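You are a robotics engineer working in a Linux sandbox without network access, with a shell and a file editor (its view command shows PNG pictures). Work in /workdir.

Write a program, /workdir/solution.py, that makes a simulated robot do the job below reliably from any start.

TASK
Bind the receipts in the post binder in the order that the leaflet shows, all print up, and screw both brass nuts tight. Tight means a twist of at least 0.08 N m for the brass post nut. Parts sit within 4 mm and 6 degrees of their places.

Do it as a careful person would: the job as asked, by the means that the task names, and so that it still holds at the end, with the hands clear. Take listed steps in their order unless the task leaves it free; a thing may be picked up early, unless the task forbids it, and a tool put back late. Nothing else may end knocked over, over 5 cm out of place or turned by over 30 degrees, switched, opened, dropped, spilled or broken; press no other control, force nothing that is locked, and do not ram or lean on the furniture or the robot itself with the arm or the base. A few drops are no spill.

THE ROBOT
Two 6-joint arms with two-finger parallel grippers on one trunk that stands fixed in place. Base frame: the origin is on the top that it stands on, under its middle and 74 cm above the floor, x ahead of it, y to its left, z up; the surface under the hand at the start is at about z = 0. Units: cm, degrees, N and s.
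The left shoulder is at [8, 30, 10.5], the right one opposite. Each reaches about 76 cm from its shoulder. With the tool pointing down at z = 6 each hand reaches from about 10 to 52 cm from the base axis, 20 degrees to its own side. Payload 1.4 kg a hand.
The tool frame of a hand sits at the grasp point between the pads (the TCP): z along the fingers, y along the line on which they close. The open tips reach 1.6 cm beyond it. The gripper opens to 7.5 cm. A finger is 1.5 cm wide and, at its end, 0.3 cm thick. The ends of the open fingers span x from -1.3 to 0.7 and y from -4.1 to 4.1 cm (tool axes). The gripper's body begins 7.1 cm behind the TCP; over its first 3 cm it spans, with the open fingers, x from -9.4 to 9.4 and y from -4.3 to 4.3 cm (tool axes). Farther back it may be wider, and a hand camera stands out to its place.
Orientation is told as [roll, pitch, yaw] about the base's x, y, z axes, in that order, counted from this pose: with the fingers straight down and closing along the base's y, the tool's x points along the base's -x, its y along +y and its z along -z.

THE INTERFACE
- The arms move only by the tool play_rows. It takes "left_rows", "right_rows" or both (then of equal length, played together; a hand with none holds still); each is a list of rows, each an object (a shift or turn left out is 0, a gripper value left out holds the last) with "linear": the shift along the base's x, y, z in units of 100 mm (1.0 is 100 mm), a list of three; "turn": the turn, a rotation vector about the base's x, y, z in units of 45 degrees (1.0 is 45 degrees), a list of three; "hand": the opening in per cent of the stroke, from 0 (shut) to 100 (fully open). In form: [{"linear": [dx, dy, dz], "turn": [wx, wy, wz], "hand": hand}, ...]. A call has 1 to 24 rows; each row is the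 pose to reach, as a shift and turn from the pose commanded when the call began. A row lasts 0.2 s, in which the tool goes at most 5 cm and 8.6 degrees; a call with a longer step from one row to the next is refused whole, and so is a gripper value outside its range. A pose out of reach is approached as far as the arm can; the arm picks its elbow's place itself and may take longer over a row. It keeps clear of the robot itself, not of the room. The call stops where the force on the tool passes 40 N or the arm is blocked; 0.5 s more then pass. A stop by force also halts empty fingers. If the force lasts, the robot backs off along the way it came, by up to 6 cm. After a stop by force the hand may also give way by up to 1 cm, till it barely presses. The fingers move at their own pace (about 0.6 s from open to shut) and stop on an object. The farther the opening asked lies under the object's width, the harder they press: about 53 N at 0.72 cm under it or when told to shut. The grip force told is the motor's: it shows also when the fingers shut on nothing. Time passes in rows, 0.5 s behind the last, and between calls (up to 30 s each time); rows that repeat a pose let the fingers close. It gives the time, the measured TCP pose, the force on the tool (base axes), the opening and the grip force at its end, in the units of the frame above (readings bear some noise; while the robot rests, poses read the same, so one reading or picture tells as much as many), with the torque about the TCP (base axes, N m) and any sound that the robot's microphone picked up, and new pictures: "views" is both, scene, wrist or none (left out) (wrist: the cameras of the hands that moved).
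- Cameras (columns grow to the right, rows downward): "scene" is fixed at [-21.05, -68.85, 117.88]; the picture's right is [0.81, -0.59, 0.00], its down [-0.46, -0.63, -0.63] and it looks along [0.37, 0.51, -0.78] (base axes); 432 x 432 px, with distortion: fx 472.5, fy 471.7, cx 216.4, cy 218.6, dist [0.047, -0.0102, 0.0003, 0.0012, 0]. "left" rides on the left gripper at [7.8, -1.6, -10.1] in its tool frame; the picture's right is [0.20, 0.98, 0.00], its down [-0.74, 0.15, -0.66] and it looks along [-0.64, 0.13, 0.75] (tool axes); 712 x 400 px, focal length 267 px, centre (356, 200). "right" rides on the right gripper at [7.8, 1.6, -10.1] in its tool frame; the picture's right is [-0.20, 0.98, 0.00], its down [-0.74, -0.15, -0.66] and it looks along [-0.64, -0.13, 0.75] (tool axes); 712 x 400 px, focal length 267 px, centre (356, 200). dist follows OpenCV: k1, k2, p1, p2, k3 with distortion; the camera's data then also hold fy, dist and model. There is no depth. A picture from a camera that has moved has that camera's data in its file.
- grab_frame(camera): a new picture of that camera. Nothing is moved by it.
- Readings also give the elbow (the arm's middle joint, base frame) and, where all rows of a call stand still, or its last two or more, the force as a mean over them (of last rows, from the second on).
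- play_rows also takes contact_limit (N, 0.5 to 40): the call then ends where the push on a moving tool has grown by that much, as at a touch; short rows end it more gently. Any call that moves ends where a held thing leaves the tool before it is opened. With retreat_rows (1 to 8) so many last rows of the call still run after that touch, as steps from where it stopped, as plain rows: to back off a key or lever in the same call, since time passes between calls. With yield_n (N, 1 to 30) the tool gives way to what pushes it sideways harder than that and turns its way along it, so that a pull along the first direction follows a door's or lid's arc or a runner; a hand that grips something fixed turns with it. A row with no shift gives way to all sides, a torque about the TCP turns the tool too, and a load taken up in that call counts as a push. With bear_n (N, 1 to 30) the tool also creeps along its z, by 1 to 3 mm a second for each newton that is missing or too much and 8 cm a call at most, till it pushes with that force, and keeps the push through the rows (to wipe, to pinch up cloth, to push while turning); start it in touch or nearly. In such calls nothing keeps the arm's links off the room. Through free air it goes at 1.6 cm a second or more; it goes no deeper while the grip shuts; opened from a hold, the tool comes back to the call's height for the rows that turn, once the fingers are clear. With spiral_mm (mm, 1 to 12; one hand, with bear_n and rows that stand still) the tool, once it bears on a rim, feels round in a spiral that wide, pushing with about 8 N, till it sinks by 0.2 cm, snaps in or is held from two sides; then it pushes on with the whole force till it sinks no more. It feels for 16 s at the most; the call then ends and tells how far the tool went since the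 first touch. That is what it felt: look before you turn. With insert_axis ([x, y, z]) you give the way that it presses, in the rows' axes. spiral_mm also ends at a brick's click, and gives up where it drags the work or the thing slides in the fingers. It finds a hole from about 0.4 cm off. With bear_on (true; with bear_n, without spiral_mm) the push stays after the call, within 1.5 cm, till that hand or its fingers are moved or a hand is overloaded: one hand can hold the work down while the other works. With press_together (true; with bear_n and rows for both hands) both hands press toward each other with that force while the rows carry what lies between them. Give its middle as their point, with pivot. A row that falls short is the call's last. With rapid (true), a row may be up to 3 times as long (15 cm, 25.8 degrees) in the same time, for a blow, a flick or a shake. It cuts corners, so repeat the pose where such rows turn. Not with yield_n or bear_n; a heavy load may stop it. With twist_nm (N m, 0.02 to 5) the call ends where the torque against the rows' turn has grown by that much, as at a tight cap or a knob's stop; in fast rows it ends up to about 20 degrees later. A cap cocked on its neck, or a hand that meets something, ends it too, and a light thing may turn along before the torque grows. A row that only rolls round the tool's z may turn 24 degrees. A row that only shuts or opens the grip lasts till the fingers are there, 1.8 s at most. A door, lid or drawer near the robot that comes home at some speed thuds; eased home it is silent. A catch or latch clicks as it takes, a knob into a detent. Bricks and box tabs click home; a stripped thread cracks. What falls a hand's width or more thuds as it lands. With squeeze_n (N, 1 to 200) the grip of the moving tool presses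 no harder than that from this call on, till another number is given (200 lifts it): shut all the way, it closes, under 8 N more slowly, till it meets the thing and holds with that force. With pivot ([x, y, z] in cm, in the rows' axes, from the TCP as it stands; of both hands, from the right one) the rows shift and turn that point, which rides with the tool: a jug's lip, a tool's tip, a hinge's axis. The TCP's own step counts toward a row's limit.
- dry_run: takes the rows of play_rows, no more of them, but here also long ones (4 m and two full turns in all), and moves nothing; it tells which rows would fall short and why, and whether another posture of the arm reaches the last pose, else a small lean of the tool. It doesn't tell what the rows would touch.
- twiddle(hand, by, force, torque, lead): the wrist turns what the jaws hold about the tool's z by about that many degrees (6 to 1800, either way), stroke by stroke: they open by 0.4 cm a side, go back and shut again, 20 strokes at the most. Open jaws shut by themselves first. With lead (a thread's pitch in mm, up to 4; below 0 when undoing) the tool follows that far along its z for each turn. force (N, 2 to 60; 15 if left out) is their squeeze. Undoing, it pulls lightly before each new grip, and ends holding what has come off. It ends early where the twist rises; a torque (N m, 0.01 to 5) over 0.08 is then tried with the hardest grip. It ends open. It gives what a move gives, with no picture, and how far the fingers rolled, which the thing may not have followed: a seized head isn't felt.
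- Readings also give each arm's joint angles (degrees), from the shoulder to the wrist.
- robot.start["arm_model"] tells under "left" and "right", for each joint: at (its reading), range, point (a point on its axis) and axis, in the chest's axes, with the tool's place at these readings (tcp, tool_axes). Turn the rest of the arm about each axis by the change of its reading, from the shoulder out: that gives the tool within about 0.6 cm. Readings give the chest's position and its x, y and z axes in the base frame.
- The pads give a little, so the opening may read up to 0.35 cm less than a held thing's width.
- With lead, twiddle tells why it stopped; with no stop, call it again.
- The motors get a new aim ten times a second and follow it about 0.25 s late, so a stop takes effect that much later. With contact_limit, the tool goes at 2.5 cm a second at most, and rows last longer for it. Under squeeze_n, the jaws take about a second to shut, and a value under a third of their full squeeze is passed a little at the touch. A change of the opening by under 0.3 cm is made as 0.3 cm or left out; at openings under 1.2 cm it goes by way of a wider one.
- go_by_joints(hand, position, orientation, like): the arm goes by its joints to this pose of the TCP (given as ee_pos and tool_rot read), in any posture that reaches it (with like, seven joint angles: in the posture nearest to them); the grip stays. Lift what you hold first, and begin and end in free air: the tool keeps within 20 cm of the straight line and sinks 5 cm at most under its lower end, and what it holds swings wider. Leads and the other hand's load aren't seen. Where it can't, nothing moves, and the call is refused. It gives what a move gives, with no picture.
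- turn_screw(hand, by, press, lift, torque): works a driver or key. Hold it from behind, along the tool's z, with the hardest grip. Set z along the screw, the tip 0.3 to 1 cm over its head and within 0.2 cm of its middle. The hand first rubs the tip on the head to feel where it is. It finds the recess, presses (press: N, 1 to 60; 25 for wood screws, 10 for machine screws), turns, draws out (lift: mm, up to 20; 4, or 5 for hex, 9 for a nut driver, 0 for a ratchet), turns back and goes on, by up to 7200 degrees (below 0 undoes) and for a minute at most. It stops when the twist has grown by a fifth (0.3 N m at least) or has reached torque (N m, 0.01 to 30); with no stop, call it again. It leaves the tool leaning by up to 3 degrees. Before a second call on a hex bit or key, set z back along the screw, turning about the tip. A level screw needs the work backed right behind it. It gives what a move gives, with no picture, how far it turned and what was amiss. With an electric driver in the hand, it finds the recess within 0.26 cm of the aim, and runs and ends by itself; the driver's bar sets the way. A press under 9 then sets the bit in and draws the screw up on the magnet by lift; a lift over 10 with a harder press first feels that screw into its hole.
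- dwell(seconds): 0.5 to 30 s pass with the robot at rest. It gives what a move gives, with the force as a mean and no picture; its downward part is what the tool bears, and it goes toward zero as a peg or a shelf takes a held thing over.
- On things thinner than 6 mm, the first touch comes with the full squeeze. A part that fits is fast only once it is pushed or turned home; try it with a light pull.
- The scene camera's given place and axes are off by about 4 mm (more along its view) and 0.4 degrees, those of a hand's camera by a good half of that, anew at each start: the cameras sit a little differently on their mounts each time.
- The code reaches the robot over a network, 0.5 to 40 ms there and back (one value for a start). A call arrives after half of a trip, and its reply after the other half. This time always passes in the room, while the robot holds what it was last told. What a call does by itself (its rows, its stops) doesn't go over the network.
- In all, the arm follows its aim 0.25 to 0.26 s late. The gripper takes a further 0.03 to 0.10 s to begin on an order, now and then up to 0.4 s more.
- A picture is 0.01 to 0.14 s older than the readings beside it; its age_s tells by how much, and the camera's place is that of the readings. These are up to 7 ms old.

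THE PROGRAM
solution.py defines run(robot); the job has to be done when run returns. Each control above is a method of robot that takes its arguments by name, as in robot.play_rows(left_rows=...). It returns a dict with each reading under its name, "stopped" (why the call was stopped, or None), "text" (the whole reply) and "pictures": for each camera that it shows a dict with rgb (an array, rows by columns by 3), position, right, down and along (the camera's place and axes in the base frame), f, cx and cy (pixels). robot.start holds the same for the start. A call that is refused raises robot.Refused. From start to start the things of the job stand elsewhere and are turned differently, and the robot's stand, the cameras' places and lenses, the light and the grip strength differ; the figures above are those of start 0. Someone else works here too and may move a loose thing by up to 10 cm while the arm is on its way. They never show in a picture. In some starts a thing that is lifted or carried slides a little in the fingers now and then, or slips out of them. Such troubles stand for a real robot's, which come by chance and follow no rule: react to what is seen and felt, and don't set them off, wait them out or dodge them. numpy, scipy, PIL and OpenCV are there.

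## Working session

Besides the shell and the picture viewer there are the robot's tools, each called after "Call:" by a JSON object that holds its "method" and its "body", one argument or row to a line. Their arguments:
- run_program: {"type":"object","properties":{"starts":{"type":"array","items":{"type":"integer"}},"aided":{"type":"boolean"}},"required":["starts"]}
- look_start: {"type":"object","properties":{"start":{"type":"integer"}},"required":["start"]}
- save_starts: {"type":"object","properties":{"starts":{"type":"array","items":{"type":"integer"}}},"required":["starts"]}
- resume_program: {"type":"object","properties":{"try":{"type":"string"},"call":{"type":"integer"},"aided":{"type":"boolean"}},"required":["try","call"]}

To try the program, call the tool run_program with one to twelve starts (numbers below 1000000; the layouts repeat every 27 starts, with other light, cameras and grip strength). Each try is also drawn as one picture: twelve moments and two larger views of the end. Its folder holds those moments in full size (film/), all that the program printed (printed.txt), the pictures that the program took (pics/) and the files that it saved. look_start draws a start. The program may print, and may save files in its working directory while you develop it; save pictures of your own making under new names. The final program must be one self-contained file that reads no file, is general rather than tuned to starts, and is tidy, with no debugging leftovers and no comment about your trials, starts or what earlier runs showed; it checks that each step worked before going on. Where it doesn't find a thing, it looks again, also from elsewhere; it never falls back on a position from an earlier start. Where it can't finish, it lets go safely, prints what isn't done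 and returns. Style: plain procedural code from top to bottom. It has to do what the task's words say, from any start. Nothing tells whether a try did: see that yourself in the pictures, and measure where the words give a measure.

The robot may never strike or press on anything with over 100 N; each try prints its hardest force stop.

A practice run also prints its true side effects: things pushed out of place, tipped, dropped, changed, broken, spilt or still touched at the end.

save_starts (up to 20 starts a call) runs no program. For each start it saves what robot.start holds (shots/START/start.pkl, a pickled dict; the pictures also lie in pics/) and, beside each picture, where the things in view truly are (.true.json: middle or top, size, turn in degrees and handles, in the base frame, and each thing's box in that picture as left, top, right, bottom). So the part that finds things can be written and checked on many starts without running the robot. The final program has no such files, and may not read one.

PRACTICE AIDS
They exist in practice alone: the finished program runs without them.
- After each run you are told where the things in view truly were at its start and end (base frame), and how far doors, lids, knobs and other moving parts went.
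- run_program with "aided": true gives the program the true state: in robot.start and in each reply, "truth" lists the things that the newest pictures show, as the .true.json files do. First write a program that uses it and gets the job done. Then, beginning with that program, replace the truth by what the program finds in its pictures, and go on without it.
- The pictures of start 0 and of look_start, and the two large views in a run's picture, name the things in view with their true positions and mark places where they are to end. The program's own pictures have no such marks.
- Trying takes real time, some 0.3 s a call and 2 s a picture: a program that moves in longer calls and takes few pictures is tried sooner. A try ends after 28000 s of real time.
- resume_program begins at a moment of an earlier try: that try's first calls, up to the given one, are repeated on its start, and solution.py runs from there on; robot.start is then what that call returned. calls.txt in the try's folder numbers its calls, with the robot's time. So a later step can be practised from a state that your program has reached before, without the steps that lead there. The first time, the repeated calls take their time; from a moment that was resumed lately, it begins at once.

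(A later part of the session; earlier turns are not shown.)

View /workdir/v/a.png

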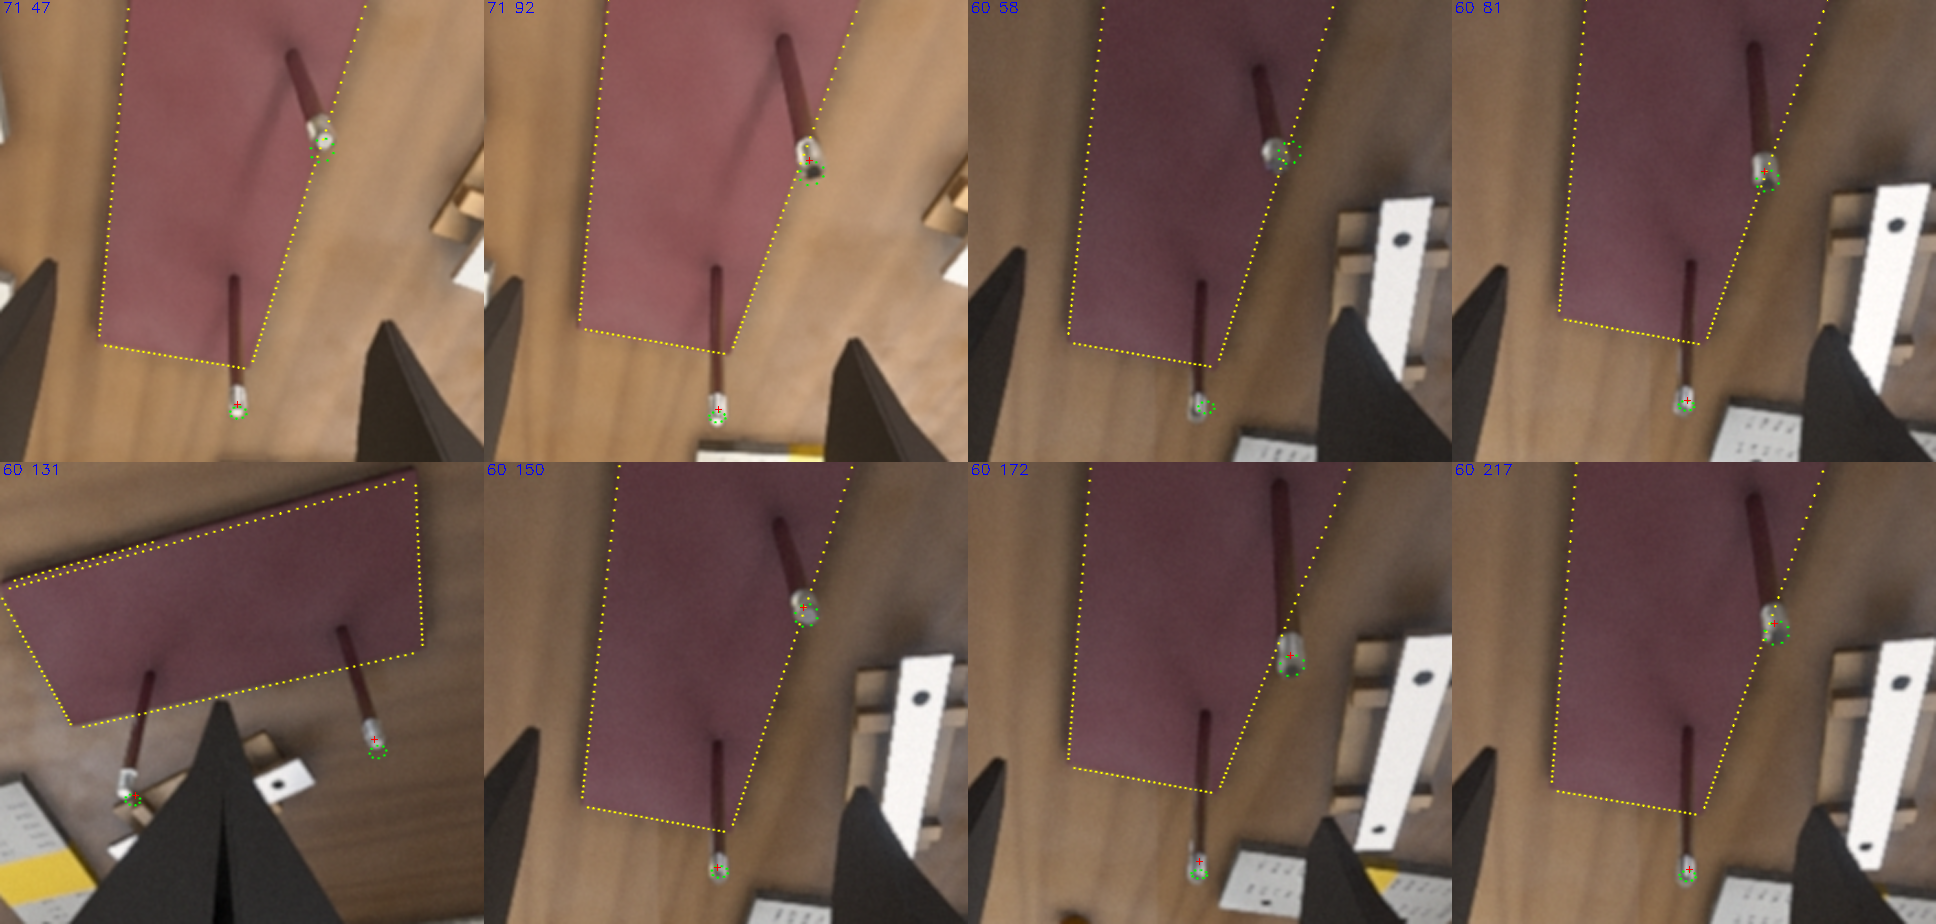

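```bash
cd /workdir; wc -l src/*.py; cat src/a_core.py
```

```text
  257 src/a_core.py
  397 src/b_vision.py
  129 src/c_find.py
  318 src/d_plan.py
  565 src/e_task.py
 1666 total
"""Binds the receipts in the post binder.  Units: cm, degrees, N.  Poses are 4 x 4 matrices."""
import itertools

import cv2
import numpy as np
from scipy.spatial.transform import Rotation

# ---------------------------------------------------------------- the robot

SIDE = {"left": 1, "right": -1}
DOWN = np.diag([-1.0, 1.0, -1.0, 1.0])
LIMITS = np.array([[-148, 173], [-88, 118], [2, 175], [-88, 88], [2, 178], [-118, 118]], float)
LAG = np.array([0.3, 1.0, 1.0, 0.8, 0.85, 0.9])  # how far friction keeps a joint behind its command
SLACK = np.array([0.25, 0.08, 0.08, 0.15, 0.3, 0.2])  # play between a motor and its link
RUN_UP = np.array([1.0, 1.5, 2.0, -2.1, 2.5, 2.0])  # joint steps that together lower the tool about straight
FINGER_END = 1.6
FINGER_MIDDLE = -0.2

arms = {}
room = {}


class Trouble(Exception):
    """A step did not work."""


# ---------------------------------------------------------------- geometry

def shift(x=0.0, y=0.0, z=0.0):
    pose = np.eye(4)
    pose[:3, 3] = x, y, z
    return pose


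def turn(x=0.0, y=0.0, z=0.0):
    pose = np.eye(4)
    pose[:3, :3] = cv2.Rodrigues(np.radians([x, y, z]))[0]
    return pose


def nudge(step):
    return shift(*step[:3]) @ turn(*step[3:])


def turn_of(pose):
    return Rotation.from_matrix(pose[:3, :3]).as_rotvec(degrees=True)


def yaw_of(pose):
    return np.degrees(np.arctan2(pose[1, 0], pose[0, 0]))


def wrap(angle):
    return (angle + 180) % 360 - 180


def inverse(pose):
    return np.linalg.inv(pose)


def carry(pose, points):
    return np.asarray(points) @ pose[:3, :3].T + pose[:3, 3]


def carry_each(poses, points):
    return np.asarray(points) @ poses[..., :3, :3].swapaxes(-1, -2) + poses[..., None, :3, 3]


def apart(first, second):
    """How far two poses are from each other, seen from above."""
    return np.linalg.norm((first - second)[..., :2, 3], axis=-1)


def lying(x, y, z, yaw):
    return shift(x, y, z) @ turn(z=yaw)


def levelled(pose, z):
    return lying(pose[0, 3], pose[1, 3], z, yaw_of(pose))


def slopes(function, at, step=1e-3):
    """The value of a vector function and its Jacobian."""
    value = function(at)
    return value, np.stack([(function(at + step * unit) - value) / step for unit in np.eye(len(at))], axis=-1)


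# ---------------------------------------------------------------- kinematics

def links(hand, q):
    """The frames of the elbow, the wrist's pitch joint and the tool."""
    side = SIDE[hand]
    elbow = shift(6, 30 * side, 10.5) @ turn(z=-side * q[0]) @ shift(x=2) @ turn(y=q[1]) @ shift(z=26.4)
    wrist = elbow @ turn(y=q[2]) @ shift(-6, 0, 24.5) @ turn(y=q[3])
    tool = wrist @ shift(z=7.4) @ turn(x=-side * (q[4] - 90)) @ turn(z=-side * q[5]) @ shift(4.4, 0, 16.63)
    return elbow, wrist, tool


def forward(hand, q):
    return links(hand, q)[2]


def backward(hand, pose):
    """The joint angles for a tool pose, or for each of many.  Where the arm is too short, the elbow's is far past its end."""
    side = SIDE[hand]
    x, y, z = (pose[..., :3, :] @ [-4.4, 0, -16.63, 1] - [6, 30 * side, 10.5]).T
    ahead, left, up = (pose[..., row, :3].T for row in range(3))
    swing = np.arctan2(y, x)
    radial, across = ahead * np.cos(swing) + left * np.sin(swing), left * np.cos(swing) - ahead * np.sin(swing)
    sideways, pitch = np.arcsin(np.clip(-across[2], -1, 1)), np.arctan2(radial[2], up[2]) % (2 * np.pi)
    out, rise = np.hypot(x, y) - 2 - 7.4 * np.sin(pitch), z - 7.4 * np.cos(pitch)
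    upper, lower = 26.4, np.hypot(6, 24.5)
    cosine = (out ** 2 + rise ** 2 - upper ** 2 - lower ** 2) / (2 * upper * lower)
    bend = np.arccos(np.clip(cosine, -1, 1)) - (cosine > 1)
    shoulder = np.arctan2(out, rise) - np.arctan2(lower * np.sin(bend), upper + lower * cosine)
    elbow = bend + np.arctan2(6, 24.5)
    sine, cosine = np.sin(pitch), np.cos(pitch)
    roll = np.arctan2(across[0] * np.cos(sideways) + (radial[0] * sine + up[0] * cosine) * np.sin(sideways), radial[0] * cosine - up[0] * sine)
    return np.degrees([-side * swing, shoulder, elbow, pitch - shoulder - elbow, np.pi / 2 - side * sideways, -side * roll]).T


def tool_pose(hand):
    """Where the tool truly is: its readings with the offsets that the pictures have shown."""
    return forward(hand, arms[hand]["q"] + arms[hand]["offset"])


def joints_for(hand, pose):
    """The joint readings at which the tool is truly at this pose."""
    return backward(hand, pose) - arms[hand]["offset"]


def leeway(q):
    """How many degrees the joints are from their ends, and the elbow from being straight."""
    return np.minimum(np.minimum(q - LIMITS[:, 0], LIMITS[:, 1] - q).min(axis=-1), (q[..., 2] - 22) / 3)


# ---------------------------------------------------------------- moving

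def read_pose(reply, hand):
    pose = shift(*reply[hand + "_ee_pos"])
    pose[:3, :3] = Rotation.from_euler("xyz", reply[hand + "_tool_rot"], degrees=True).as_matrix()
    return pose @ DOWN


def take_readings(reply):
    for hand, arm in arms.items():
        arm["q"] = backward(hand, read_pose(reply, hand))
        arm["width"], arm["squeeze"] = reply[hand + "_gripper_width"], reply[hand + "_grasp_force"]


def start_arms(robot):
    room["robot"] = robot
    for hand, side in SIDE.items():
        mount = shift(7.81, -1.61 * side, -10.09)
        mount[:3, :3] = [[0.2030 * side, -0.7386, -0.6428], [0.9792, 0.1531 * side, 0.1332 * side], [0, -0.6565, 0.7543]]
        arms[hand] = dict(aim=read_pose(robot.start, hand), bias=np.zeros(6), offset=np.zeros(6),
                          doubt=np.eye(6) * 2.0 ** 2, mount=mount, cast=np.zeros(2), holds=None)
    take_readings(robot.start)
    for arm in arms.values():
        arm["seen_at"] = arm["q"]


def play(hand, commands, opening=None, **options):
    """Sends the joint commands as rows.  False if they were cut short."""
    arm = arms[hand]
    aims = [arm["aim"]]
    for command in commands:
        first, last = aims[-1], forward(hand, np.clip(command, LIMITS[:, 0] + 0.7, LIMITS[:, 1] - 0.7))
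        way, rotation = last[:3, 3] - first[:3, 3], turn_of(last @ inverse(first))
        count = int(max(np.linalg.norm(way) / 4.9, np.linalg.norm(rotation) / 8.4)) + 1
        for part in np.arange(1, count + 1) / count:
            aims.append(turn(*rotation * part) @ first)
            aims[-1][:3, 3] = first[:3, 3] + way * part
    for begin in range(1, len(aims), 24):
        rows = []
        for aim in aims[begin:begin + 24]:
            rows.append({"linear": ((aim - arm["aim"])[:3, 3] / 10).tolist(),
                         "turn": (turn_of(aim @ inverse(arm["aim"])) / 45).tolist()})
            if opening is not None:
                rows[-1]["hand"] = float(np.clip(opening / 7.5 * 100, 0, 100))
        reply = room["robot"].play_rows(**{hand + "_rows": rows}, **options)
        take_readings(reply)
        arm["aim"], arm["stopped by"] = aims[begin:begin + 24][-1], reply["stopped"] or ""
        if reply["stopped"] or "out of reach" in reply["text"]:
            arm["aim"] = read_pose(reply, hand)
            return False
    return True


def follow(hand, path, opening=None, **options):
    """Moves through joint readings, with each joint's command ahead by what its friction takes."""
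    arm = arms[hand]
    last, push, commands = arm["q"], np.zeros(6), []
    for q in path:
        moves = np.abs(q - last) > 0.12
        push, last = np.where(moves, np.sign(q - last), push), np.where(moves, q, last)
        commands.append(q + arm["bias"] + push * LAG)
    return play(hand, commands + commands[-1:], opening, **options)


def joint_line(hand, first, last):
    """Steps from one set of joint angles to another, slow at both ends."""
    a, b = forward(hand, first), forward(hand, last)
    size = max(np.linalg.norm((a - b)[:3, 3]) / 3.0, np.abs(last - first).max() / 5.5)
    count = int(size + min(size, 1.0)) + 1
    parts = np.arange(1, count + 1) / count
    return [first + (last - first) * part for part in (parts + parts ** 2 * (3 - 2 * parts)) / 2]


def reach(hand, pose):
    q = joints_for(hand, pose)
    if leeway(q) < -2:
        raise Trouble("a pose is out of reach")
    return q


def slide(hand, pose, opening=None, step=1.5):
    """Takes the tool straight to a pose near by."""
    first = tool_pose(hand)
    way, rotation = pose[:3, 3] - first[:3, 3], turn_of(pose @ inverse(first))
    count = int(max(np.linalg.norm(way), np.linalg.norm(rotation) / 3) / step) + 1
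    path = []
    for part in np.arange(1, count + 1) / count:
        between = turn(*rotation * part) @ first
        between[:3, 3] = first[:3, 3] + way * part
        path.append(reach(hand, between))
    if not follow(hand, path, opening):
        raise Trouble("a move was stopped")


def approach(hand, q, opening=None, learn=0.5):
    """Comes down on these joint readings with every joint going the same way as always, which takes up its play."""
    arm = arms[hand]
    lag = np.sign(RUN_UP) * LAG
    run_up = [q - RUN_UP - lag] * 3 + [q + lag - RUN_UP * left for left in (1, 0.65, 0.35, 0.15, 0, 0, 0)]
    if not play(hand, [command + arm["bias"] for command in run_up], opening):
        raise Trouble("a move was stopped")
    arm["bias"] = np.clip(arm["bias"] + learn * (q - arm["q"]), -1.5, 1.5)


def shoulder_turn(hand, q, depth):
    """The turn of the shoulder alone that lowers the tool by so much."""
    unit = np.eye(6)[1]
    return unit * depth / (forward(hand, q) - forward(hand, q + unit))[2, 3]


def dip(hand, depth):
    """Lowers the tool by the shoulder alone, so that the other joints stay where friction holds them."""
    arm = arms[hand]
    change = shoulder_turn(hand, arm["q"], depth)
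    change += np.sign(change) * LAG
    if not play(hand, [arm["q"] + arm["bias"] + change * part for part in (0.2, 0.4, 0.6, 0.8, 1, 1)]):
        raise Trouble("a move was stopped")


def set_fingers(hand, opening, squeeze=200):
    play(hand, [backward(hand, arms[hand]["aim"])], opening, squeeze_n=squeeze)
```

```bash
cd /workdir; cat src/b_vision.py
```

```text
# ---------------------------------------------------------------- the things

ORDER = ["green", "orange", "blue", "red", "yellow"]  # from the bottom up, each card under its bundle
REST_TOP = 1.3
POST_TOP = 8.3
LEAFLET_FOOT, LEAFLET_HALF = 54.0, 21.0  # the leaflet stands behind the binder and leans away from it
RIGHT_END, LEFT_END = -54.0, 50.0  # this job's part of the table, counted from the binder
POSTS = np.array([[-4.0, 1.7, 0.0], [4.0, 1.7, 0.0]])

# A thing's frame lies on its top face, midway between its holes, with x along it.
# Depth is how far the fingertips reach below that face; spins are the turns that leave the thing alike.
SHAPES = {
    "board": dict(size=(15.6, 6.8, 0.7), colour="maroon", holes=[], middle=0.7),
    "bundle": dict(size=(13.0, 5.6, 0.9), colour="paper", holes=POSTS, depth=0.7),
    "cover": dict(size=(13.6, 5.6, 0.5), colour="maroon", holes=POSTS, depth=0.55, label=(8.0, 2.2, -1.0)),
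    "strip": dict(size=(11.0, 1.6, 0.5), colour="steel", holes=POSTS * [1, 0, 0], depth=0.65, spins=(0, 180)),
    "nut": dict(size=(2.2, 2.2, 1.3), colour="brass", holes=[], depth=0.75, side=0.8, spins=range(0, 360, 20)),
}
for number, colour in enumerate(ORDER):
    SHAPES[colour + " card"] = dict(size=(13.0, 5.6, 0.2), colour=colour, holes=POSTS, depth=0.55, tab=2.2 - 1.1 * number)
for shape in SHAPES.values():
    shape.setdefault("middle", 0.0)
    shape.setdefault("spins", (0,))

# Colours as log(red / green), log(blue / green): the full shade first, then those that it takes on in glare.
WOOD = np.array([0.23, -0.24])
HUES = dict(paper=[(0.02, -0.03)], red=[(0.92, -0.05), (0.7, -0.03)], orange=[(0.56, -0.66), (0.34, -0.48)],
            yellow=[(0.15, -0.92), (0.04, -0.52), (0.02, -0.3)], green=[(-0.6, -0.58)], blue=[(-0.3, 0.6), (-0.18, 0.38)],
            maroon=[(0.4, 0.04)])
METALS = dict(steel=[(0.01, -0.02)], brass=[(0.25, -0.85)])
# Which edges to seek, at first and at last, on things whose sides may or may not look like their faces.
EDGE_STYLES = dict(maroon=[("body", "body"), ("face", "both")], steel=[("body", "body"), ("face", "body")],
                   paper=[("face", "both"), ("body", "both")], brass=[("face", "both"), ("body", "both")])

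# The outlines of the two fingers in the right hand's picture, shut and open.
FINGER_OUTLINES = np.array([
    [[(349, 163), (355, 180), (366, 317), (486, 313), (503, 350), (503, 400), (263, 400), (263, 354), (284, 283)],
     [(277, 175), (288, 193), (298, 327), (342, 327), (355, 360), (355, 400), (139, 400), (139, 364), (178, 293)]],
    [[(356, 163), (369, 200), (432, 282), (438, 312), (440, 366), (440, 400), (380, 400), (379, 340), (356, 175)],
     [(431, 148), (463, 182), (577, 265), (598, 293), (548, 366), (555, 400), (466, 400), (464, 340), (428, 160)]]])
# The ends of straight stretches of the open fingers' edges, in the frame of the right hand's camera.
FINGER_EDGES = np.array([
    [(-3.58, -0.63, 14.85), (-2.94, 4.45, 13.83)], [(-3.99, 0.45, 10.57), (-3.9, -1.12, 13.16)], [(-4.76, 2.33, 7.78), (-4.09, 0.67, 10.22)],
    [(4.28, 3.69, 11.65), (3.77, -1.9, 13.81)], [(3.67, -2.42, 12.32), (3.78, -0.82, 9.61)], [(3.9, -0.5, 8.98), (4.64, 1.01, 6.34)]])


# ---------------------------------------------------------------- seeing

def clear_of_fingers(hand, width):
    covered = np.zeros((400, 712), np.uint8)
    for shut, wide in FINGER_OUTLINES:
        cv2.fillPoly(covered, [np.int32(shut + (wide - shut) * width / 7.5)], 1)
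    cv2.fillPoly(covered, [np.int32([(195, 374), (500, 349), (520, 400), (195, 400)])], 1)
    covered = cv2.dilate(covered, cv2.getStructuringElement(cv2.MORPH_ELLIPSE, (15, 15)))
    covered[:3] = covered[-3:] = covered[:, :3] = covered[:, -3:] = 1
    return np.float32(1 - (covered if hand == "right" else covered[:, ::-1]))


def make_view(hand, picture):
    """A picture with its camera's pose, its colours freed of the cast that the table shows, and its light set against the table's."""
    arm = arms[hand]
    pose, centre = tool_pose(hand) @ arm["mount"], np.array([picture["cx"], picture["cy"]])
    smooth = cv2.GaussianBlur(np.float32(picture["rgb"]), (0, 0), 0.6)
    logs = np.log(smooth + 10)
    hue = logs[..., [0, 2]] - logs[..., [1]]
    overexposed = np.clip((smooth[..., 0] - 243) / 8, 0, 1) * np.clip((0.8 - smooth[..., 2] / smooth[..., 0]) / 0.1, 0, 1)
    hue[..., 0] += overexposed * np.clip((245 - smooth[..., 1]) / 150, 0, 0.25)
    wooden = np.linalg.norm(hue - WOOD, axis=2)[::8, ::8] < 0.15
    rays = np.dstack([*np.meshgrid(np.arange(0, 712, 8) - centre[0], np.arange(0, 400, 8) - centre[1]), np.full(wooden.shape, picture["f"])])
    ahead, _, up = np.moveaxis(rays @ pose[:3, :3].T, -1, 0)
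    table = wooden & (np.abs(pose[0, 3] - pose[2, 3] * ahead / np.minimum(up, -1) - LEAFLET_FOOT / 2) < LEAFLET_FOOT / 2)
    if table.mean() > 0.1:
        arm["cast"] = np.median(hue[::8, ::8][table], axis=0) - WOOD
    wooden = np.float32(wooden) + 1e-3
    wood_light = cv2.GaussianBlur(logs[::8, ::8, 2] * wooden, (0, 0), 7) / cv2.GaussianBlur(wooden, (0, 0), 7)
    return dict(hand=hand, rgb=smooth, hue=hue - np.float32(arm["cast"]), light=logs[..., 2] - cv2.resize(wood_light, (712, 400)),
                clear=clear_of_fingers(hand, arm["width"]), q=arm["q"], pose=pose, focal=picture["f"], centre=centre)


def look(hand):
    arm = arms[hand]
    travel = np.abs(arm["q"] - arm["seen_at"]).max()
    arm["doubt"] = arm["doubt"] + np.eye(6) * (0.007 * travel) ** 2
    arm["seen_at"] = arm["q"]
    return make_view(hand, room["robot"].grab_frame(camera=hand)["pictures"][hand])


def pixels(view, points):
    local = carry(inverse(view["pose"]), points)
    return local[..., :2] / np.maximum(local[..., 2:], 1e-3) * view["focal"] + view["centre"]


def sample(image, at):
    grid = np.float32(np.clip(at, -9, 999)).reshape(-1, at.shape[-2], 2)
    values = cv2.remap(image, grid, None, cv2.INTER_LINEAR)
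    return values.reshape(at.shape[:-1] + image.shape[2:])


def likeness(view, colour):
    """For each pixel, from 0 to 1, how much more it looks like this colour than like the table."""
    if colour not in view:
        tint, likes = view["hue"] - WOOD, []
        for axis in {**HUES, **METALS}[colour] - WOOD:
            along, across = tint @ axis / (axis @ axis), np.abs(tint @ [axis[1], -axis[0]]) / (axis @ axis)
            likes.append(np.clip(1.3 * along, 0, 1) * np.clip(2 - 2.5 * across / np.maximum(along, 0.6), 0, 1))
        if colour == "paper":
            likes[0] *= np.clip(view["light"] / 0.4 + 0.2, 0, 1)
        glare = np.clip((view["light"] + tint @ [1, -1]) / 0.2 - 0.5, 0, 1)
        view[colour] = np.float32(np.maximum(likes[0], glare * np.max(likes, axis=0)))
    return view[colour]


def masks_of(shape, yaw, cell):
    """Templates of a thing's face and of the margin round it, seen from above."""
    length, width, _ = shape["size"]
    count = int(np.hypot(length + 2, width + 2) / 2 / cell)
    steps = np.arange(-count, count + 1) * cell
    x, y = carry(turn(z=-yaw), np.dstack([*np.meshgrid(steps, steps), np.zeros((len(steps),) * 2)])).T[:2]
    x, y = x.T, y.T
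    outside = np.maximum(np.abs(x) - length / 2, np.abs(y) - width / 2)
    if shape["colour"] == "brass":
        outside = np.hypot(x, y) - length / 2
    face, margin = outside < -0.1, (outside > 0.2) & (outside < 1.1)
    if shape["colour"] == "paper":
        face &= np.abs(x) > 1.8
    return np.float32(face / face.sum()), np.float32(margin / margin.sum())


def candidates(view, shape, top, middle, reach, most=4, cell=0.45):
    """Rough poses at which a thing of this shape may lie with its top at this height, the best first."""
    steps = np.arange(-reach - 8, reach + 8, cell)
    grid = np.dstack([*np.meshgrid(middle[0] + steps, middle[1] + steps), np.full((len(steps),) * 2, top)])
    at = pixels(view, grid)
    rays = grid - view["pose"][:3, 3]
    seen = sample(view["clear"], at) * (np.linalg.norm(rays[..., :2], axis=2) < -2.3 * rays[..., 2])
    seen = np.float32(seen)
    like = sample(likeness(view, shape["colour"]), at) * seen
    if shape["colour"] == "brass":
        like = np.maximum(like, sample(np.float32(np.clip(view["light"] / 0.3 - 0.7, 0, 1)), at) * seen)
    best, best_yaw = np.zeros_like(like), np.zeros_like(like)
    for yaw in [0] if shape["colour"] == "brass" else range(0, 180, 10):
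        face, margin = masks_of(shape, yaw, cell)
        face_seen, margin_seen, on_face, on_margin = (cv2.filter2D(image, -1, mask, borderType=cv2.BORDER_CONSTANT)
                                                      for image in (seen, like) for mask in (face, margin))
        contrast = on_face / (face_seen + 0.01) - 1.3 * on_margin / (margin_seen + 0.01)
        score = contrast * np.clip(face_seen / 0.7, 0, 1)
        best_yaw[score > best] = yaw
        best = np.maximum(best, score)
    best[np.abs(grid[..., :2] - middle[:2]).max(axis=2) > reach] = 0
    found = []
    while len(found) < most and best.max() > 0.25:
        peak = np.unravel_index(best.argmax(), best.shape)
        found.append(lying(*grid[peak], best_yaw[peak]) @ shift(x=-shape["middle"]))
        best[np.linalg.norm(grid - grid[peak], axis=2) < shape["size"][1] * 0.9] = 0
    return found


def circle(middle, radius, count):
    angles = np.linspace(0, 2 * np.pi, count, endpoint=False)
    outward = np.c_[np.cos(angles), np.sin(angles), np.zeros(count)]
    return middle + radius * outward, outward


def rectangle(length, width):
    """Points along a rectangle's sides, with their outward directions."""
    xs, ys = np.arange(0.4 - length / 2, length / 2 - 0.3, 0.3), np.linspace(0.3 - width / 2, width / 2 - 0.3, int(width / 0.25))
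    sides = [(x, sign * width / 2, 0, 0, sign, 0) for sign in (-1, 1) for x in xs]
    ends = [(sign * length / 2, y, 0, sign, 0, 0) for sign in (-1, 1) for y in ys]
    return np.hsplit(np.array(sides + ends), 2)


def outline(shape, eye, edges):
    """Points on a thing's edges, with their outward directions: of its "face", of its whole "body" as seen from eye, or "both"."""
    length, width, height = shape["size"]
    points, outward = circle(np.zeros(3), length / 2, 32) if shape["colour"] == "brass" else rectangle(length, width)
    under_band = (shape["colour"] == "paper") & (np.abs(points[:, 0]) < 1.9)
    at_tab = (outward[:, 0] > 0) & (np.abs(points[:, 1] - shape.get("tab", 99)) < 0.8)
    points, outward = points[~under_band & ~at_tab] + [shape["middle"], 0, 0], outward[~under_band & ~at_tab]
    faces_eye = ((eye - points) * outward).sum(axis=1) > 0
    lower = points - [0, 0, shape.get("side", height)] * faces_eye[:, None]
    parts = [(lower if edges == "body" else points, outward)]
    if edges == "both":
        distinct = np.linalg.norm(np.cross(points - eye, lower - eye), axis=1) > 0.011 * ((points - eye) ** 2).sum(axis=1)
        parts.append((lower[distinct], outward[distinct]))
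    if "label" in shape:
        border, inward = rectangle(*shape["label"][:2])
        parts.append((border + [0, shape["label"][2], 0], -inward))
    return [np.vstack(column) for column in zip(*parts)]


def hole_rims(shape):
    rims = [circle(hole, 0.33, 18) for hole in shape["holes"]]
    return np.vstack([rim[0] for rim in rims]), -np.vstack([rim[1] for rim in rims])


def find_edges(view, pose, points, outward, reach, image, signed):
    """Searches across each edge point for the step in the image: where it is, which way is across, and how strong."""
    at = pixels(view, carry(pose, points))
    sideways = np.cross(outward, np.where(np.abs(outward[:, 2:]) < 0.5, [0, 0, 1], [1, 0, 0]))
    tangent = pixels(view, carry(pose, points + 0.02 * sideways)) - at
    across = tangent[:, ::-1] * [1, -1] / (np.linalg.norm(tangent, axis=1, keepdims=True) + 1e-9)
    across *= np.sign(((pixels(view, carry(pose, points + 0.02 * outward)) - at) * across).sum(axis=1, keepdims=True))
    window = 5 if signed else 3
    steps = np.arange(-2 * reach - window, 2 * reach + window + 1) / 2
    lines = at[:, None] + steps[None, :, None] * across[:, None]
    along = across[:, None, ::-1] * [1, -1]
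    profile = np.atleast_3d(sum(sample(image, lines + k * along) for k in (-1, 0, 1)) / 3)
    sums = np.cumsum(np.pad(profile, ((0, 0), (1, 0), (0, 0))), axis=1)
    k = np.arange(window, len(steps) - window)
    fall = (sums[:, k] - sums[:, k - window] - sums[:, k + window + 1] + sums[:, k + 1]) / window
    response = fall[..., 0] if signed else np.linalg.norm(fall, axis=2)
    peak = (response * (1 - 0.4 * (steps[k] / reach) ** 2)).argmax(axis=1)
    rows, inner = np.arange(len(at)), np.clip(peak, 1, len(k) - 2)
    before, strength, after = response[rows, inner - 1], response[rows, inner], response[rows, inner + 1]
    offset = steps[k][inner] + 0.25 * np.clip((before - after) / np.minimum(before - 2 * strength + after, -1e-6), -2, 2)
    seen = sample(view["clear"], at[None])[0] > 0.99
    return at + offset[:, None] * across, across, strength * (peak == inner) * seen, seen


def solve(residuals, step, spread, rounds=3, scale=0.5):
    """Robust least squares in pixels, with a prior of this spread on the unknowns.  Gives them and their covariance."""
    prior = np.diag(1 / np.square(spread))
    for _ in range(rounds):
        value, jacobian = slopes(residuals, step)
        weighted = jacobian.T / (1 + (value / scale) ** 2)
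        covariance = np.linalg.inv(weighted @ jacobian + prior)
        step = step - covariance @ (weighted @ value + prior @ step)
    return step, covariance


def fit_edges(view, shape, guess, spread, reaches, anchors, rough_edges, fine_edges):
    def misses(trial):
        return np.ravel([pixels(view, carry(guess @ nudge(trial), point)) - at for point, at in anchors])

    step = solve(misses, np.zeros(6), spread, scale=20)[0]
    for number, reach in enumerate([*reaches, 3, 2, 2]):
        rough = number < len(reaches)
        pose = guess @ nudge(step)
        points, outward = outline(shape, carry(inverse(pose), view["pose"][:3, 3]), rough_edges if rough else fine_edges)
        if rough:
            image, least = view["light"] if shape["colour"] == "paper" else likeness(view, shape["colour"]), 0.25
        else:
            image, least = view["rgb"], 7
            if len(shape["holes"]):
                points, outward = (np.vstack(pair) for pair in zip((points, outward), hole_rims(shape)))
        edges, across, strength, seen = find_edges(view, pose, points, outward, reach, image, rough)
        good = strength > least

        def residuals(trial):
            gaps = ((pixels(view, carry(guess @ nudge(trial), points[good])) - edges[good]) * across[good]).sum(axis=1)
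            return np.r_[gaps, np.tile(misses(trial), 6)]

        step, covariance = solve(residuals, step, spread, scale=reach / 4)
    agreeing = (np.abs(residuals(step)[:good.sum()]) < 0.9).sum()
    return dict(pose=guess @ nudge(step), covariance=covariance, agree=agreeing / max(seen.sum(), 1), seen=seen.mean())


def fit(view, shape, guess, spread, reaches=(12, 8, 5), anchors=()):
    """Fits a thing's outline, and any points whose pixels are known.  Gives its pose, how much of it agrees, and how much is in view."""
    styles = EDGE_STYLES.get(shape["colour"], [("body", "body")])
    return max((fit_edges(view, shape, guess, spread, reaches, anchors, *style) for style in styles), key=lambda found: found["agree"])


def fit_closely(view, shape, guess, spread, slides):
    """A fit that is begun anew at several places along the thing's length, since other edges may lie close to its ends."""
    first = fit(view, shape, guess, spread)
    middle = guess @ levelled(inverse(guess) @ first["pose"], 0)
    fits = [fit(view, shape, start, spread, (4,)) for start in [guess] + [middle @ shift(x=slid) for slid in slides]]
    return max(fits + [first], key=lambda found: found["agree"])


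def find_rounds(view, pose, middles, rings, slack, least=0.3):
    """Seeks a round feature, made of rings at given heights, near each of these points.  Gives those found with their pixels."""
    steps = np.arange(-12, 12.1, 0.25)
    shifts, anchors, scores = np.array([(u, v) for u in steps for v in steps]), [], []
    for middle in middles:
        at = pixels(view, carry(pose, np.vstack([circle(middle + [0, 0, z], radius, 48)[0] for z, radius in rings])))
        across = circle(np.zeros(3), 1, 360)[1][:, :2]
        border = at[(across @ at.T).argmax(axis=1)]
        lengths = np.cumsum(np.linalg.norm(border - np.roll(border, 1, axis=0), axis=1))
        even = np.linspace(lengths[0], lengths[-1], 36, endpoint=False)
        border, across = (np.stack([np.interp(even, lengths, column) for column in values.T], axis=1) for values in (border, across))
        inside, outside, beyond = (sample(view["rgb"], shifts[:, None] + border + k * across) for k in (-1.0, 1.0, 2.4))
        contrast = np.tanh(np.linalg.norm(inside - outside, axis=2) / 70) - 0.6 * np.tanh(np.linalg.norm(outside - beyond, axis=2) / 70)
        seen = sample(view["clear"], shifts[:, None] + border)
        score = (contrast * seen).mean(axis=1) / np.maximum(seen.mean(axis=1), 0.6)
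        score -= (np.linalg.norm(shifts, axis=1) * np.linalg.norm(carry(pose, middle) - view["pose"][:3, 3]) / view["focal"] / slack) ** 2
        note("stud", "", shifts[score.argmax()], score.max())
        if seen[score.argmax()].mean() > 0.6:
            scores.append(score.max())
        if score.max() > 0.28:
            anchors.append((middle, pixels(view, carry(pose, middle)) + shifts[score.argmax()]))
    return anchors if scores and np.mean(scores) > least else []


def spot(view, image, pose, middle, radius):
    """The mean of an image over a disc on a thing's face, or None if that is hidden."""
    points = np.vstack([circle(np.array(middle), radius * part, 8)[0] for part in (0.5, 1)])
    at = pixels(view, carry(pose, points))[None]
    return sample(image, at)[0].mean(axis=0) if sample(view["clear"], at).min() > 0.99 else None


def hole_contrast(view, pose, holes):
    """How plainly holes show at those of these places that are in view."""
    contrasts = []
    for hole in holes:
        inside = spot(view, view["rgb"], pose, hole, 0.16)
        rim = sample(view["rgb"], pixels(view, carry(pose, circle(hole, 0.62, 12)[0]))[None])[0]
        if inside is not None:
            contrasts.append(np.percentile(np.linalg.norm(np.log((rim + 10) / (inside + 10)), axis=1), 25))
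    return np.mean(contrasts) if contrasts else 0.0


def post_contrast(view, binder):
    """How plainly thin lines show where the posts of a board at this pose would be."""
    if "lines" not in view:
        green = np.log(view["rgb"][..., 1] + 10)
        lines = np.maximum(*(cv2.morphologyEx(green, kind, np.ones((19, 19))) for kind in (cv2.MORPH_TOPHAT, cv2.MORPH_BLACKHAT)))
        view["lines"] = cv2.dilate(lines, np.ones((11, 11)))
    at = pixels(view, carry(binder, [post + [0, 0, z] for post in POSTS for z in (4, 5, 6, 7)]))[None]
    contrasts = sample(view["lines"], at)[sample(view["clear"], at) > 0.99]
    return np.percentile(contrasts, 30) if len(contrasts) > 3 else 0.0


def shows_colour(view, shape, pose):
    """Whether a half of a thing's face is in view, and neither half has a wrong colour."""
    length, width, _ = shape["size"]
    choices, colours = {**HUES, None: [WOOD, 0.65 * WOOD]}, []
    for sign in (-1, 1):
        points = [[sign * x * length + shape["middle"], y * width, 0] for x in (0.2, 0.33, 0.39, 0.45) for y in (-0.4, -0.15, 0.1, 0.4)]
        at = pixels(view, carry(pose, points))[None]
        hues = sample(view["hue"], at)[0][sample(view["clear"], at)[0] > 0.99]
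        if len(hues) >= 3:
            colours.append(min(choices, key=lambda name: np.linalg.norm(np.median(hues, axis=0) - choices[name], axis=1).min()))
    return set(colours) == {shape["colour"]}


def band_colour(view, pose):
    """The colour of a bundle's band, or None if it is hidden.  The yellow band may look as pale as the paper."""
    hues = [spot(view, view["hue"], pose, (0, y, 0), 0.6) for y in (-2, -1, 0, 1, 2)]
    hues = [hue for hue in hues if hue is not None]
    if not hues:
        return None
    hue = np.median(hues, axis=0) - HUES["paper"][0]
    if np.linalg.norm(hue) < 0.15:
        return "yellow"
    return max(ORDER, key=lambda colour: max(hue @ shade / np.linalg.norm(shade) for shade in HUES[colour]))


def fit_fingers(view, step):
    """How many points of the open fingers' edges agree, and the fingers' displacement before the camera, fitted from this guess."""
    darkness, mirror = -np.log(view["rgb"].max(axis=2) + 10), [-SIDE[view["hand"]], 1, 1]
    points = np.vstack([np.linspace(first, last, 12) for first, last in FINGER_EDGES]) * mirror
    outward = np.repeat([np.cross(last / last[2] - first / first[2], [0, 0, 1]) for first, last in FINGER_EDGES], 12, axis=0) * mirror
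    for reach in (10, 6, 3, 2):
        edges, across, strength, _ = find_edges(view, nudge(step), points, outward, reach, darkness, True)

        def residuals(trial):
            return ((pixels(view, carry(nudge(trial), points)) - edges) * across).sum(axis=1)[strength > 0.15]

        step = solve(residuals, step, [0.15, 0.15, 0.3, 0.2, 0.2, 0.2], scale=reach / 4)[0]
    return (np.abs(residuals(step)) < 0.9).sum(), step


def learn_mount(hand, picture):
    """Corrects the camera's place on the hand by where the open fingers show in its picture."""
    view = dict(make_view(hand, picture), pose=np.eye(4), clear=np.ones((400, 712), np.float32))
    guesses = [np.array([x, 0, z, 0, 0, 0]) for x in (0, -0.3, 0.3) for z in (0, -0.7, 0.7)]
    agreeing, step = max((fit_fingers(view, guess) for guess in guesses), key=lambda found: found[0])
    note("mount", hand, step, agreeing)
    arms[hand]["mount"] = arms[hand]["mount"] @ inverse(nudge(step))


def learn_offsets(view, found, top):
    """Corrects the arm's joint offsets by a thing that is known to lie level with its top at this height."""
    hand = view["hand"]
    arm = arms[hand]
    in_camera = inverse(view["pose"]) @ found["pose"]

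    def unevenness(change):
        pose = forward(hand, view["q"] + change[:6]) @ arm["mount"] @ in_camera @ nudge(change[6:])
        return np.array([pose[2, 3] - top, np.degrees(pose[2, 0]), np.degrees(pose[2, 1])])

    error, jacobian = slopes(unevenness, np.r_[arm["offset"], np.zeros(6)])
    by_joint, by_fit = jacobian[:, :6], jacobian[:, 6:]
    noise = by_fit @ found["covariance"] @ by_fit.T + by_joint * SLACK ** 2 @ by_joint.T + np.diag([0.1, 0.3, 0.3]) ** 2
    weight = np.linalg.inv(by_joint @ arm["doubt"] @ by_joint.T + noise)
    if error @ weight @ error > 20:
        return False
    gain = arm["doubt"] @ by_joint.T @ weight
    arm["offset"] = arm["offset"] - gain @ error
    arm["doubt"] = arm["doubt"] - gain @ by_joint @ arm["doubt"]
    view["pose"] = forward(hand, view["q"] + arm["offset"]) @ arm["mount"]
    found["pose"] = view["pose"] @ in_camera
    return True
```

```bash
cd /workdir; cat src/c_find.py
```

```text
# ---------------------------------------------------------------- finding things

STACK = [colour + kind for colour in ORDER for kind in (" card", " bundle")] + ["cover", "strip"]
NUTS = ["first nut", "second nut"]
METAL_KINDS = ("nut", "strip")

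things = {}  # the poses of the loose things whose places are known, and of the board
bound = []  # the things that are on the posts, from the bottom up
tight = []  # the nuts that are screwed tight


def kind_of(name):
    return name if name in SHAPES else name.split()[-1]


def shape_of(name):
    return SHAPES[kind_of(name)]


def lying_heights(kind):
    """The heights at which a thing's top may be, the likelier first."""
    height = SHAPES[kind]["size"][2]
    return [height] if kind in ("board", "bundle", "nut") else [height + REST_TOP, height]


def turned_round(shape, pose):
    return pose @ shift(x=shape["middle"]) @ turn(z=180) @ shift(x=-shape["middle"])


def marks(view, kind, pose):
    """How plainly the holes or posts that tell a thing's way round show at this pose."""
    if kind == "board":
        return post_contrast(view, pose)
    return hole_contrast(view, pose, [np.zeros(3)] if kind == "nut" else SHAPES[kind]["holes"])


def recognise(view, kind, guess, expected=False):
    """Fits a thing of this kind near a rough pose, or gives None.  Of a thing that is expected there, less need be in view."""
    shape = SHAPES[kind]
    painted = shape["colour"] in HUES
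    if painted and not shows_colour(view, shape, guess):
        return None
    spread = {"nut": [1, 1, 0.2, 1, 1, 0.1], "strip": [1, 1, 0.7, 1, 3, 5]}.get(kind, [1, 1, 1, 4, 4, 5])
    found = fit(view, shape, guess, spread)
    other = turned_round(shape, found["pose"])
    if painted and marks(view, kind, other) > max(marks(view, kind, found["pose"]), 0.4):
        found = fit(view, shape, other, spread, (4,))
    if found["agree"] < 0.78 or found["seen"] < (0.45 if expected else 0.6) or marks(view, kind, found["pose"]) < (0.25 if expected else 0.4):
        return None
    return found if not painted or shows_colour(view, shape, found["pose"]) else None


def in_work_area(point):
    """Whether a point lies on the part of the table that belongs to this job, in front of the leaflet."""
    if "middle" not in room:
        return point[0] > 0
    aside = point[1] - room["middle"]
    return 0 < point[0] < (LEAFLET_FOOT if abs(aside) < LEAFLET_HALF - 2 else 72) and RIGHT_END < aside < LEFT_END


def is_taken(pose, name=None):
    """Whether another thing is known to lie at this pose."""
    return any(apart(pose, place) < (2.0 if other in NUTS else 3.0) for other, place in things.items() if other != name)


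def name_for(view, kind, found):
    """Which of the job's things a sighting is, or None."""
    if kind == "bundle":
        colour = band_colour(view, found["pose"])
        return colour and colour + " bundle"
    if kind == "nut":
        return None if is_taken(found["pose"]) else next((name for name in NUTS if name in missing()), None)
    return kind


def lose(name, place):
    things.pop(name, None)
    room["lost at"][name] = place[:2, 3]


def missing():
    return [name for name in ["board"] + STACK + NUTS if name not in things and name not in bound]


def take_stock(view):
    """Notes where those things lie that the picture shows and whose places are not known, and where one seems to lie."""
    middle = view["pose"][:3, 3] + 22 * view["pose"][:3, 2]
    for kind in dict.fromkeys(kind_of(name) for name in missing()):
        top = lying_heights(kind)[0]
        for guess in candidates(view, SHAPES[kind], top, middle, 26, 2 if "card" in kind else 5):
            if not in_work_area(guess[:3, 3]) or "board" in things and apart(guess, things["board"]) < 4:
                continue
            found = recognise(view, kind, guess)
            if found is None:
                if kind not in METAL_KINDS and shows_colour(view, SHAPES[kind], guess):
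                    room["hints"].append((kind, guess))
                continue
            name = name_for(view, kind, found)
            if name not in missing():
                continue
            if kind not in METAL_KINDS and name not in room["moved"]:
                learn_offsets(view, found, top)
            things[name] = levelled(found["pose"], top)
            if name == "board":
                room.setdefault("middle", things[name][1, 3])
                if "cover" in things and apart(things["cover"], things[name]) < 4:
                    del things["cover"]
            elif top > REST_TOP and name not in room["moved"]:
                room["rests"].setdefault(name, things[name])


def find_again(view, name, radius):
    """The pose of a thing that the picture shows near where it was last seen, or None."""
    kind, last = kind_of(name), things[name]
    top = last[2, 3]
    for guess in [last] + sorted(candidates(view, SHAPES[kind], top, last[:3, 3], radius), key=lambda pose: apart(pose, last)):
        if kind != "nut" and abs(wrap(yaw_of(guess) - yaw_of(last))) > 90:
            guess = turned_round(SHAPES[kind], guess)
        found = recognise(view, kind, guess, expected=apart(guess, last) < 3.5)
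        if found is None or is_taken(found["pose"], name) or kind == "bundle" and name_for(view, kind, found) != name:
            continue
        if kind == "nut":
            return levelled(found["pose"], top)
        top = min(lying_heights(kind), key=lambda height: abs(height - found["pose"][2, 3]) - 0.5 * (abs(height - top) < 0.5))
        learn_offsets(view, found, top)
        return levelled(found["pose"], found["pose"][2, 3])
    return None
```

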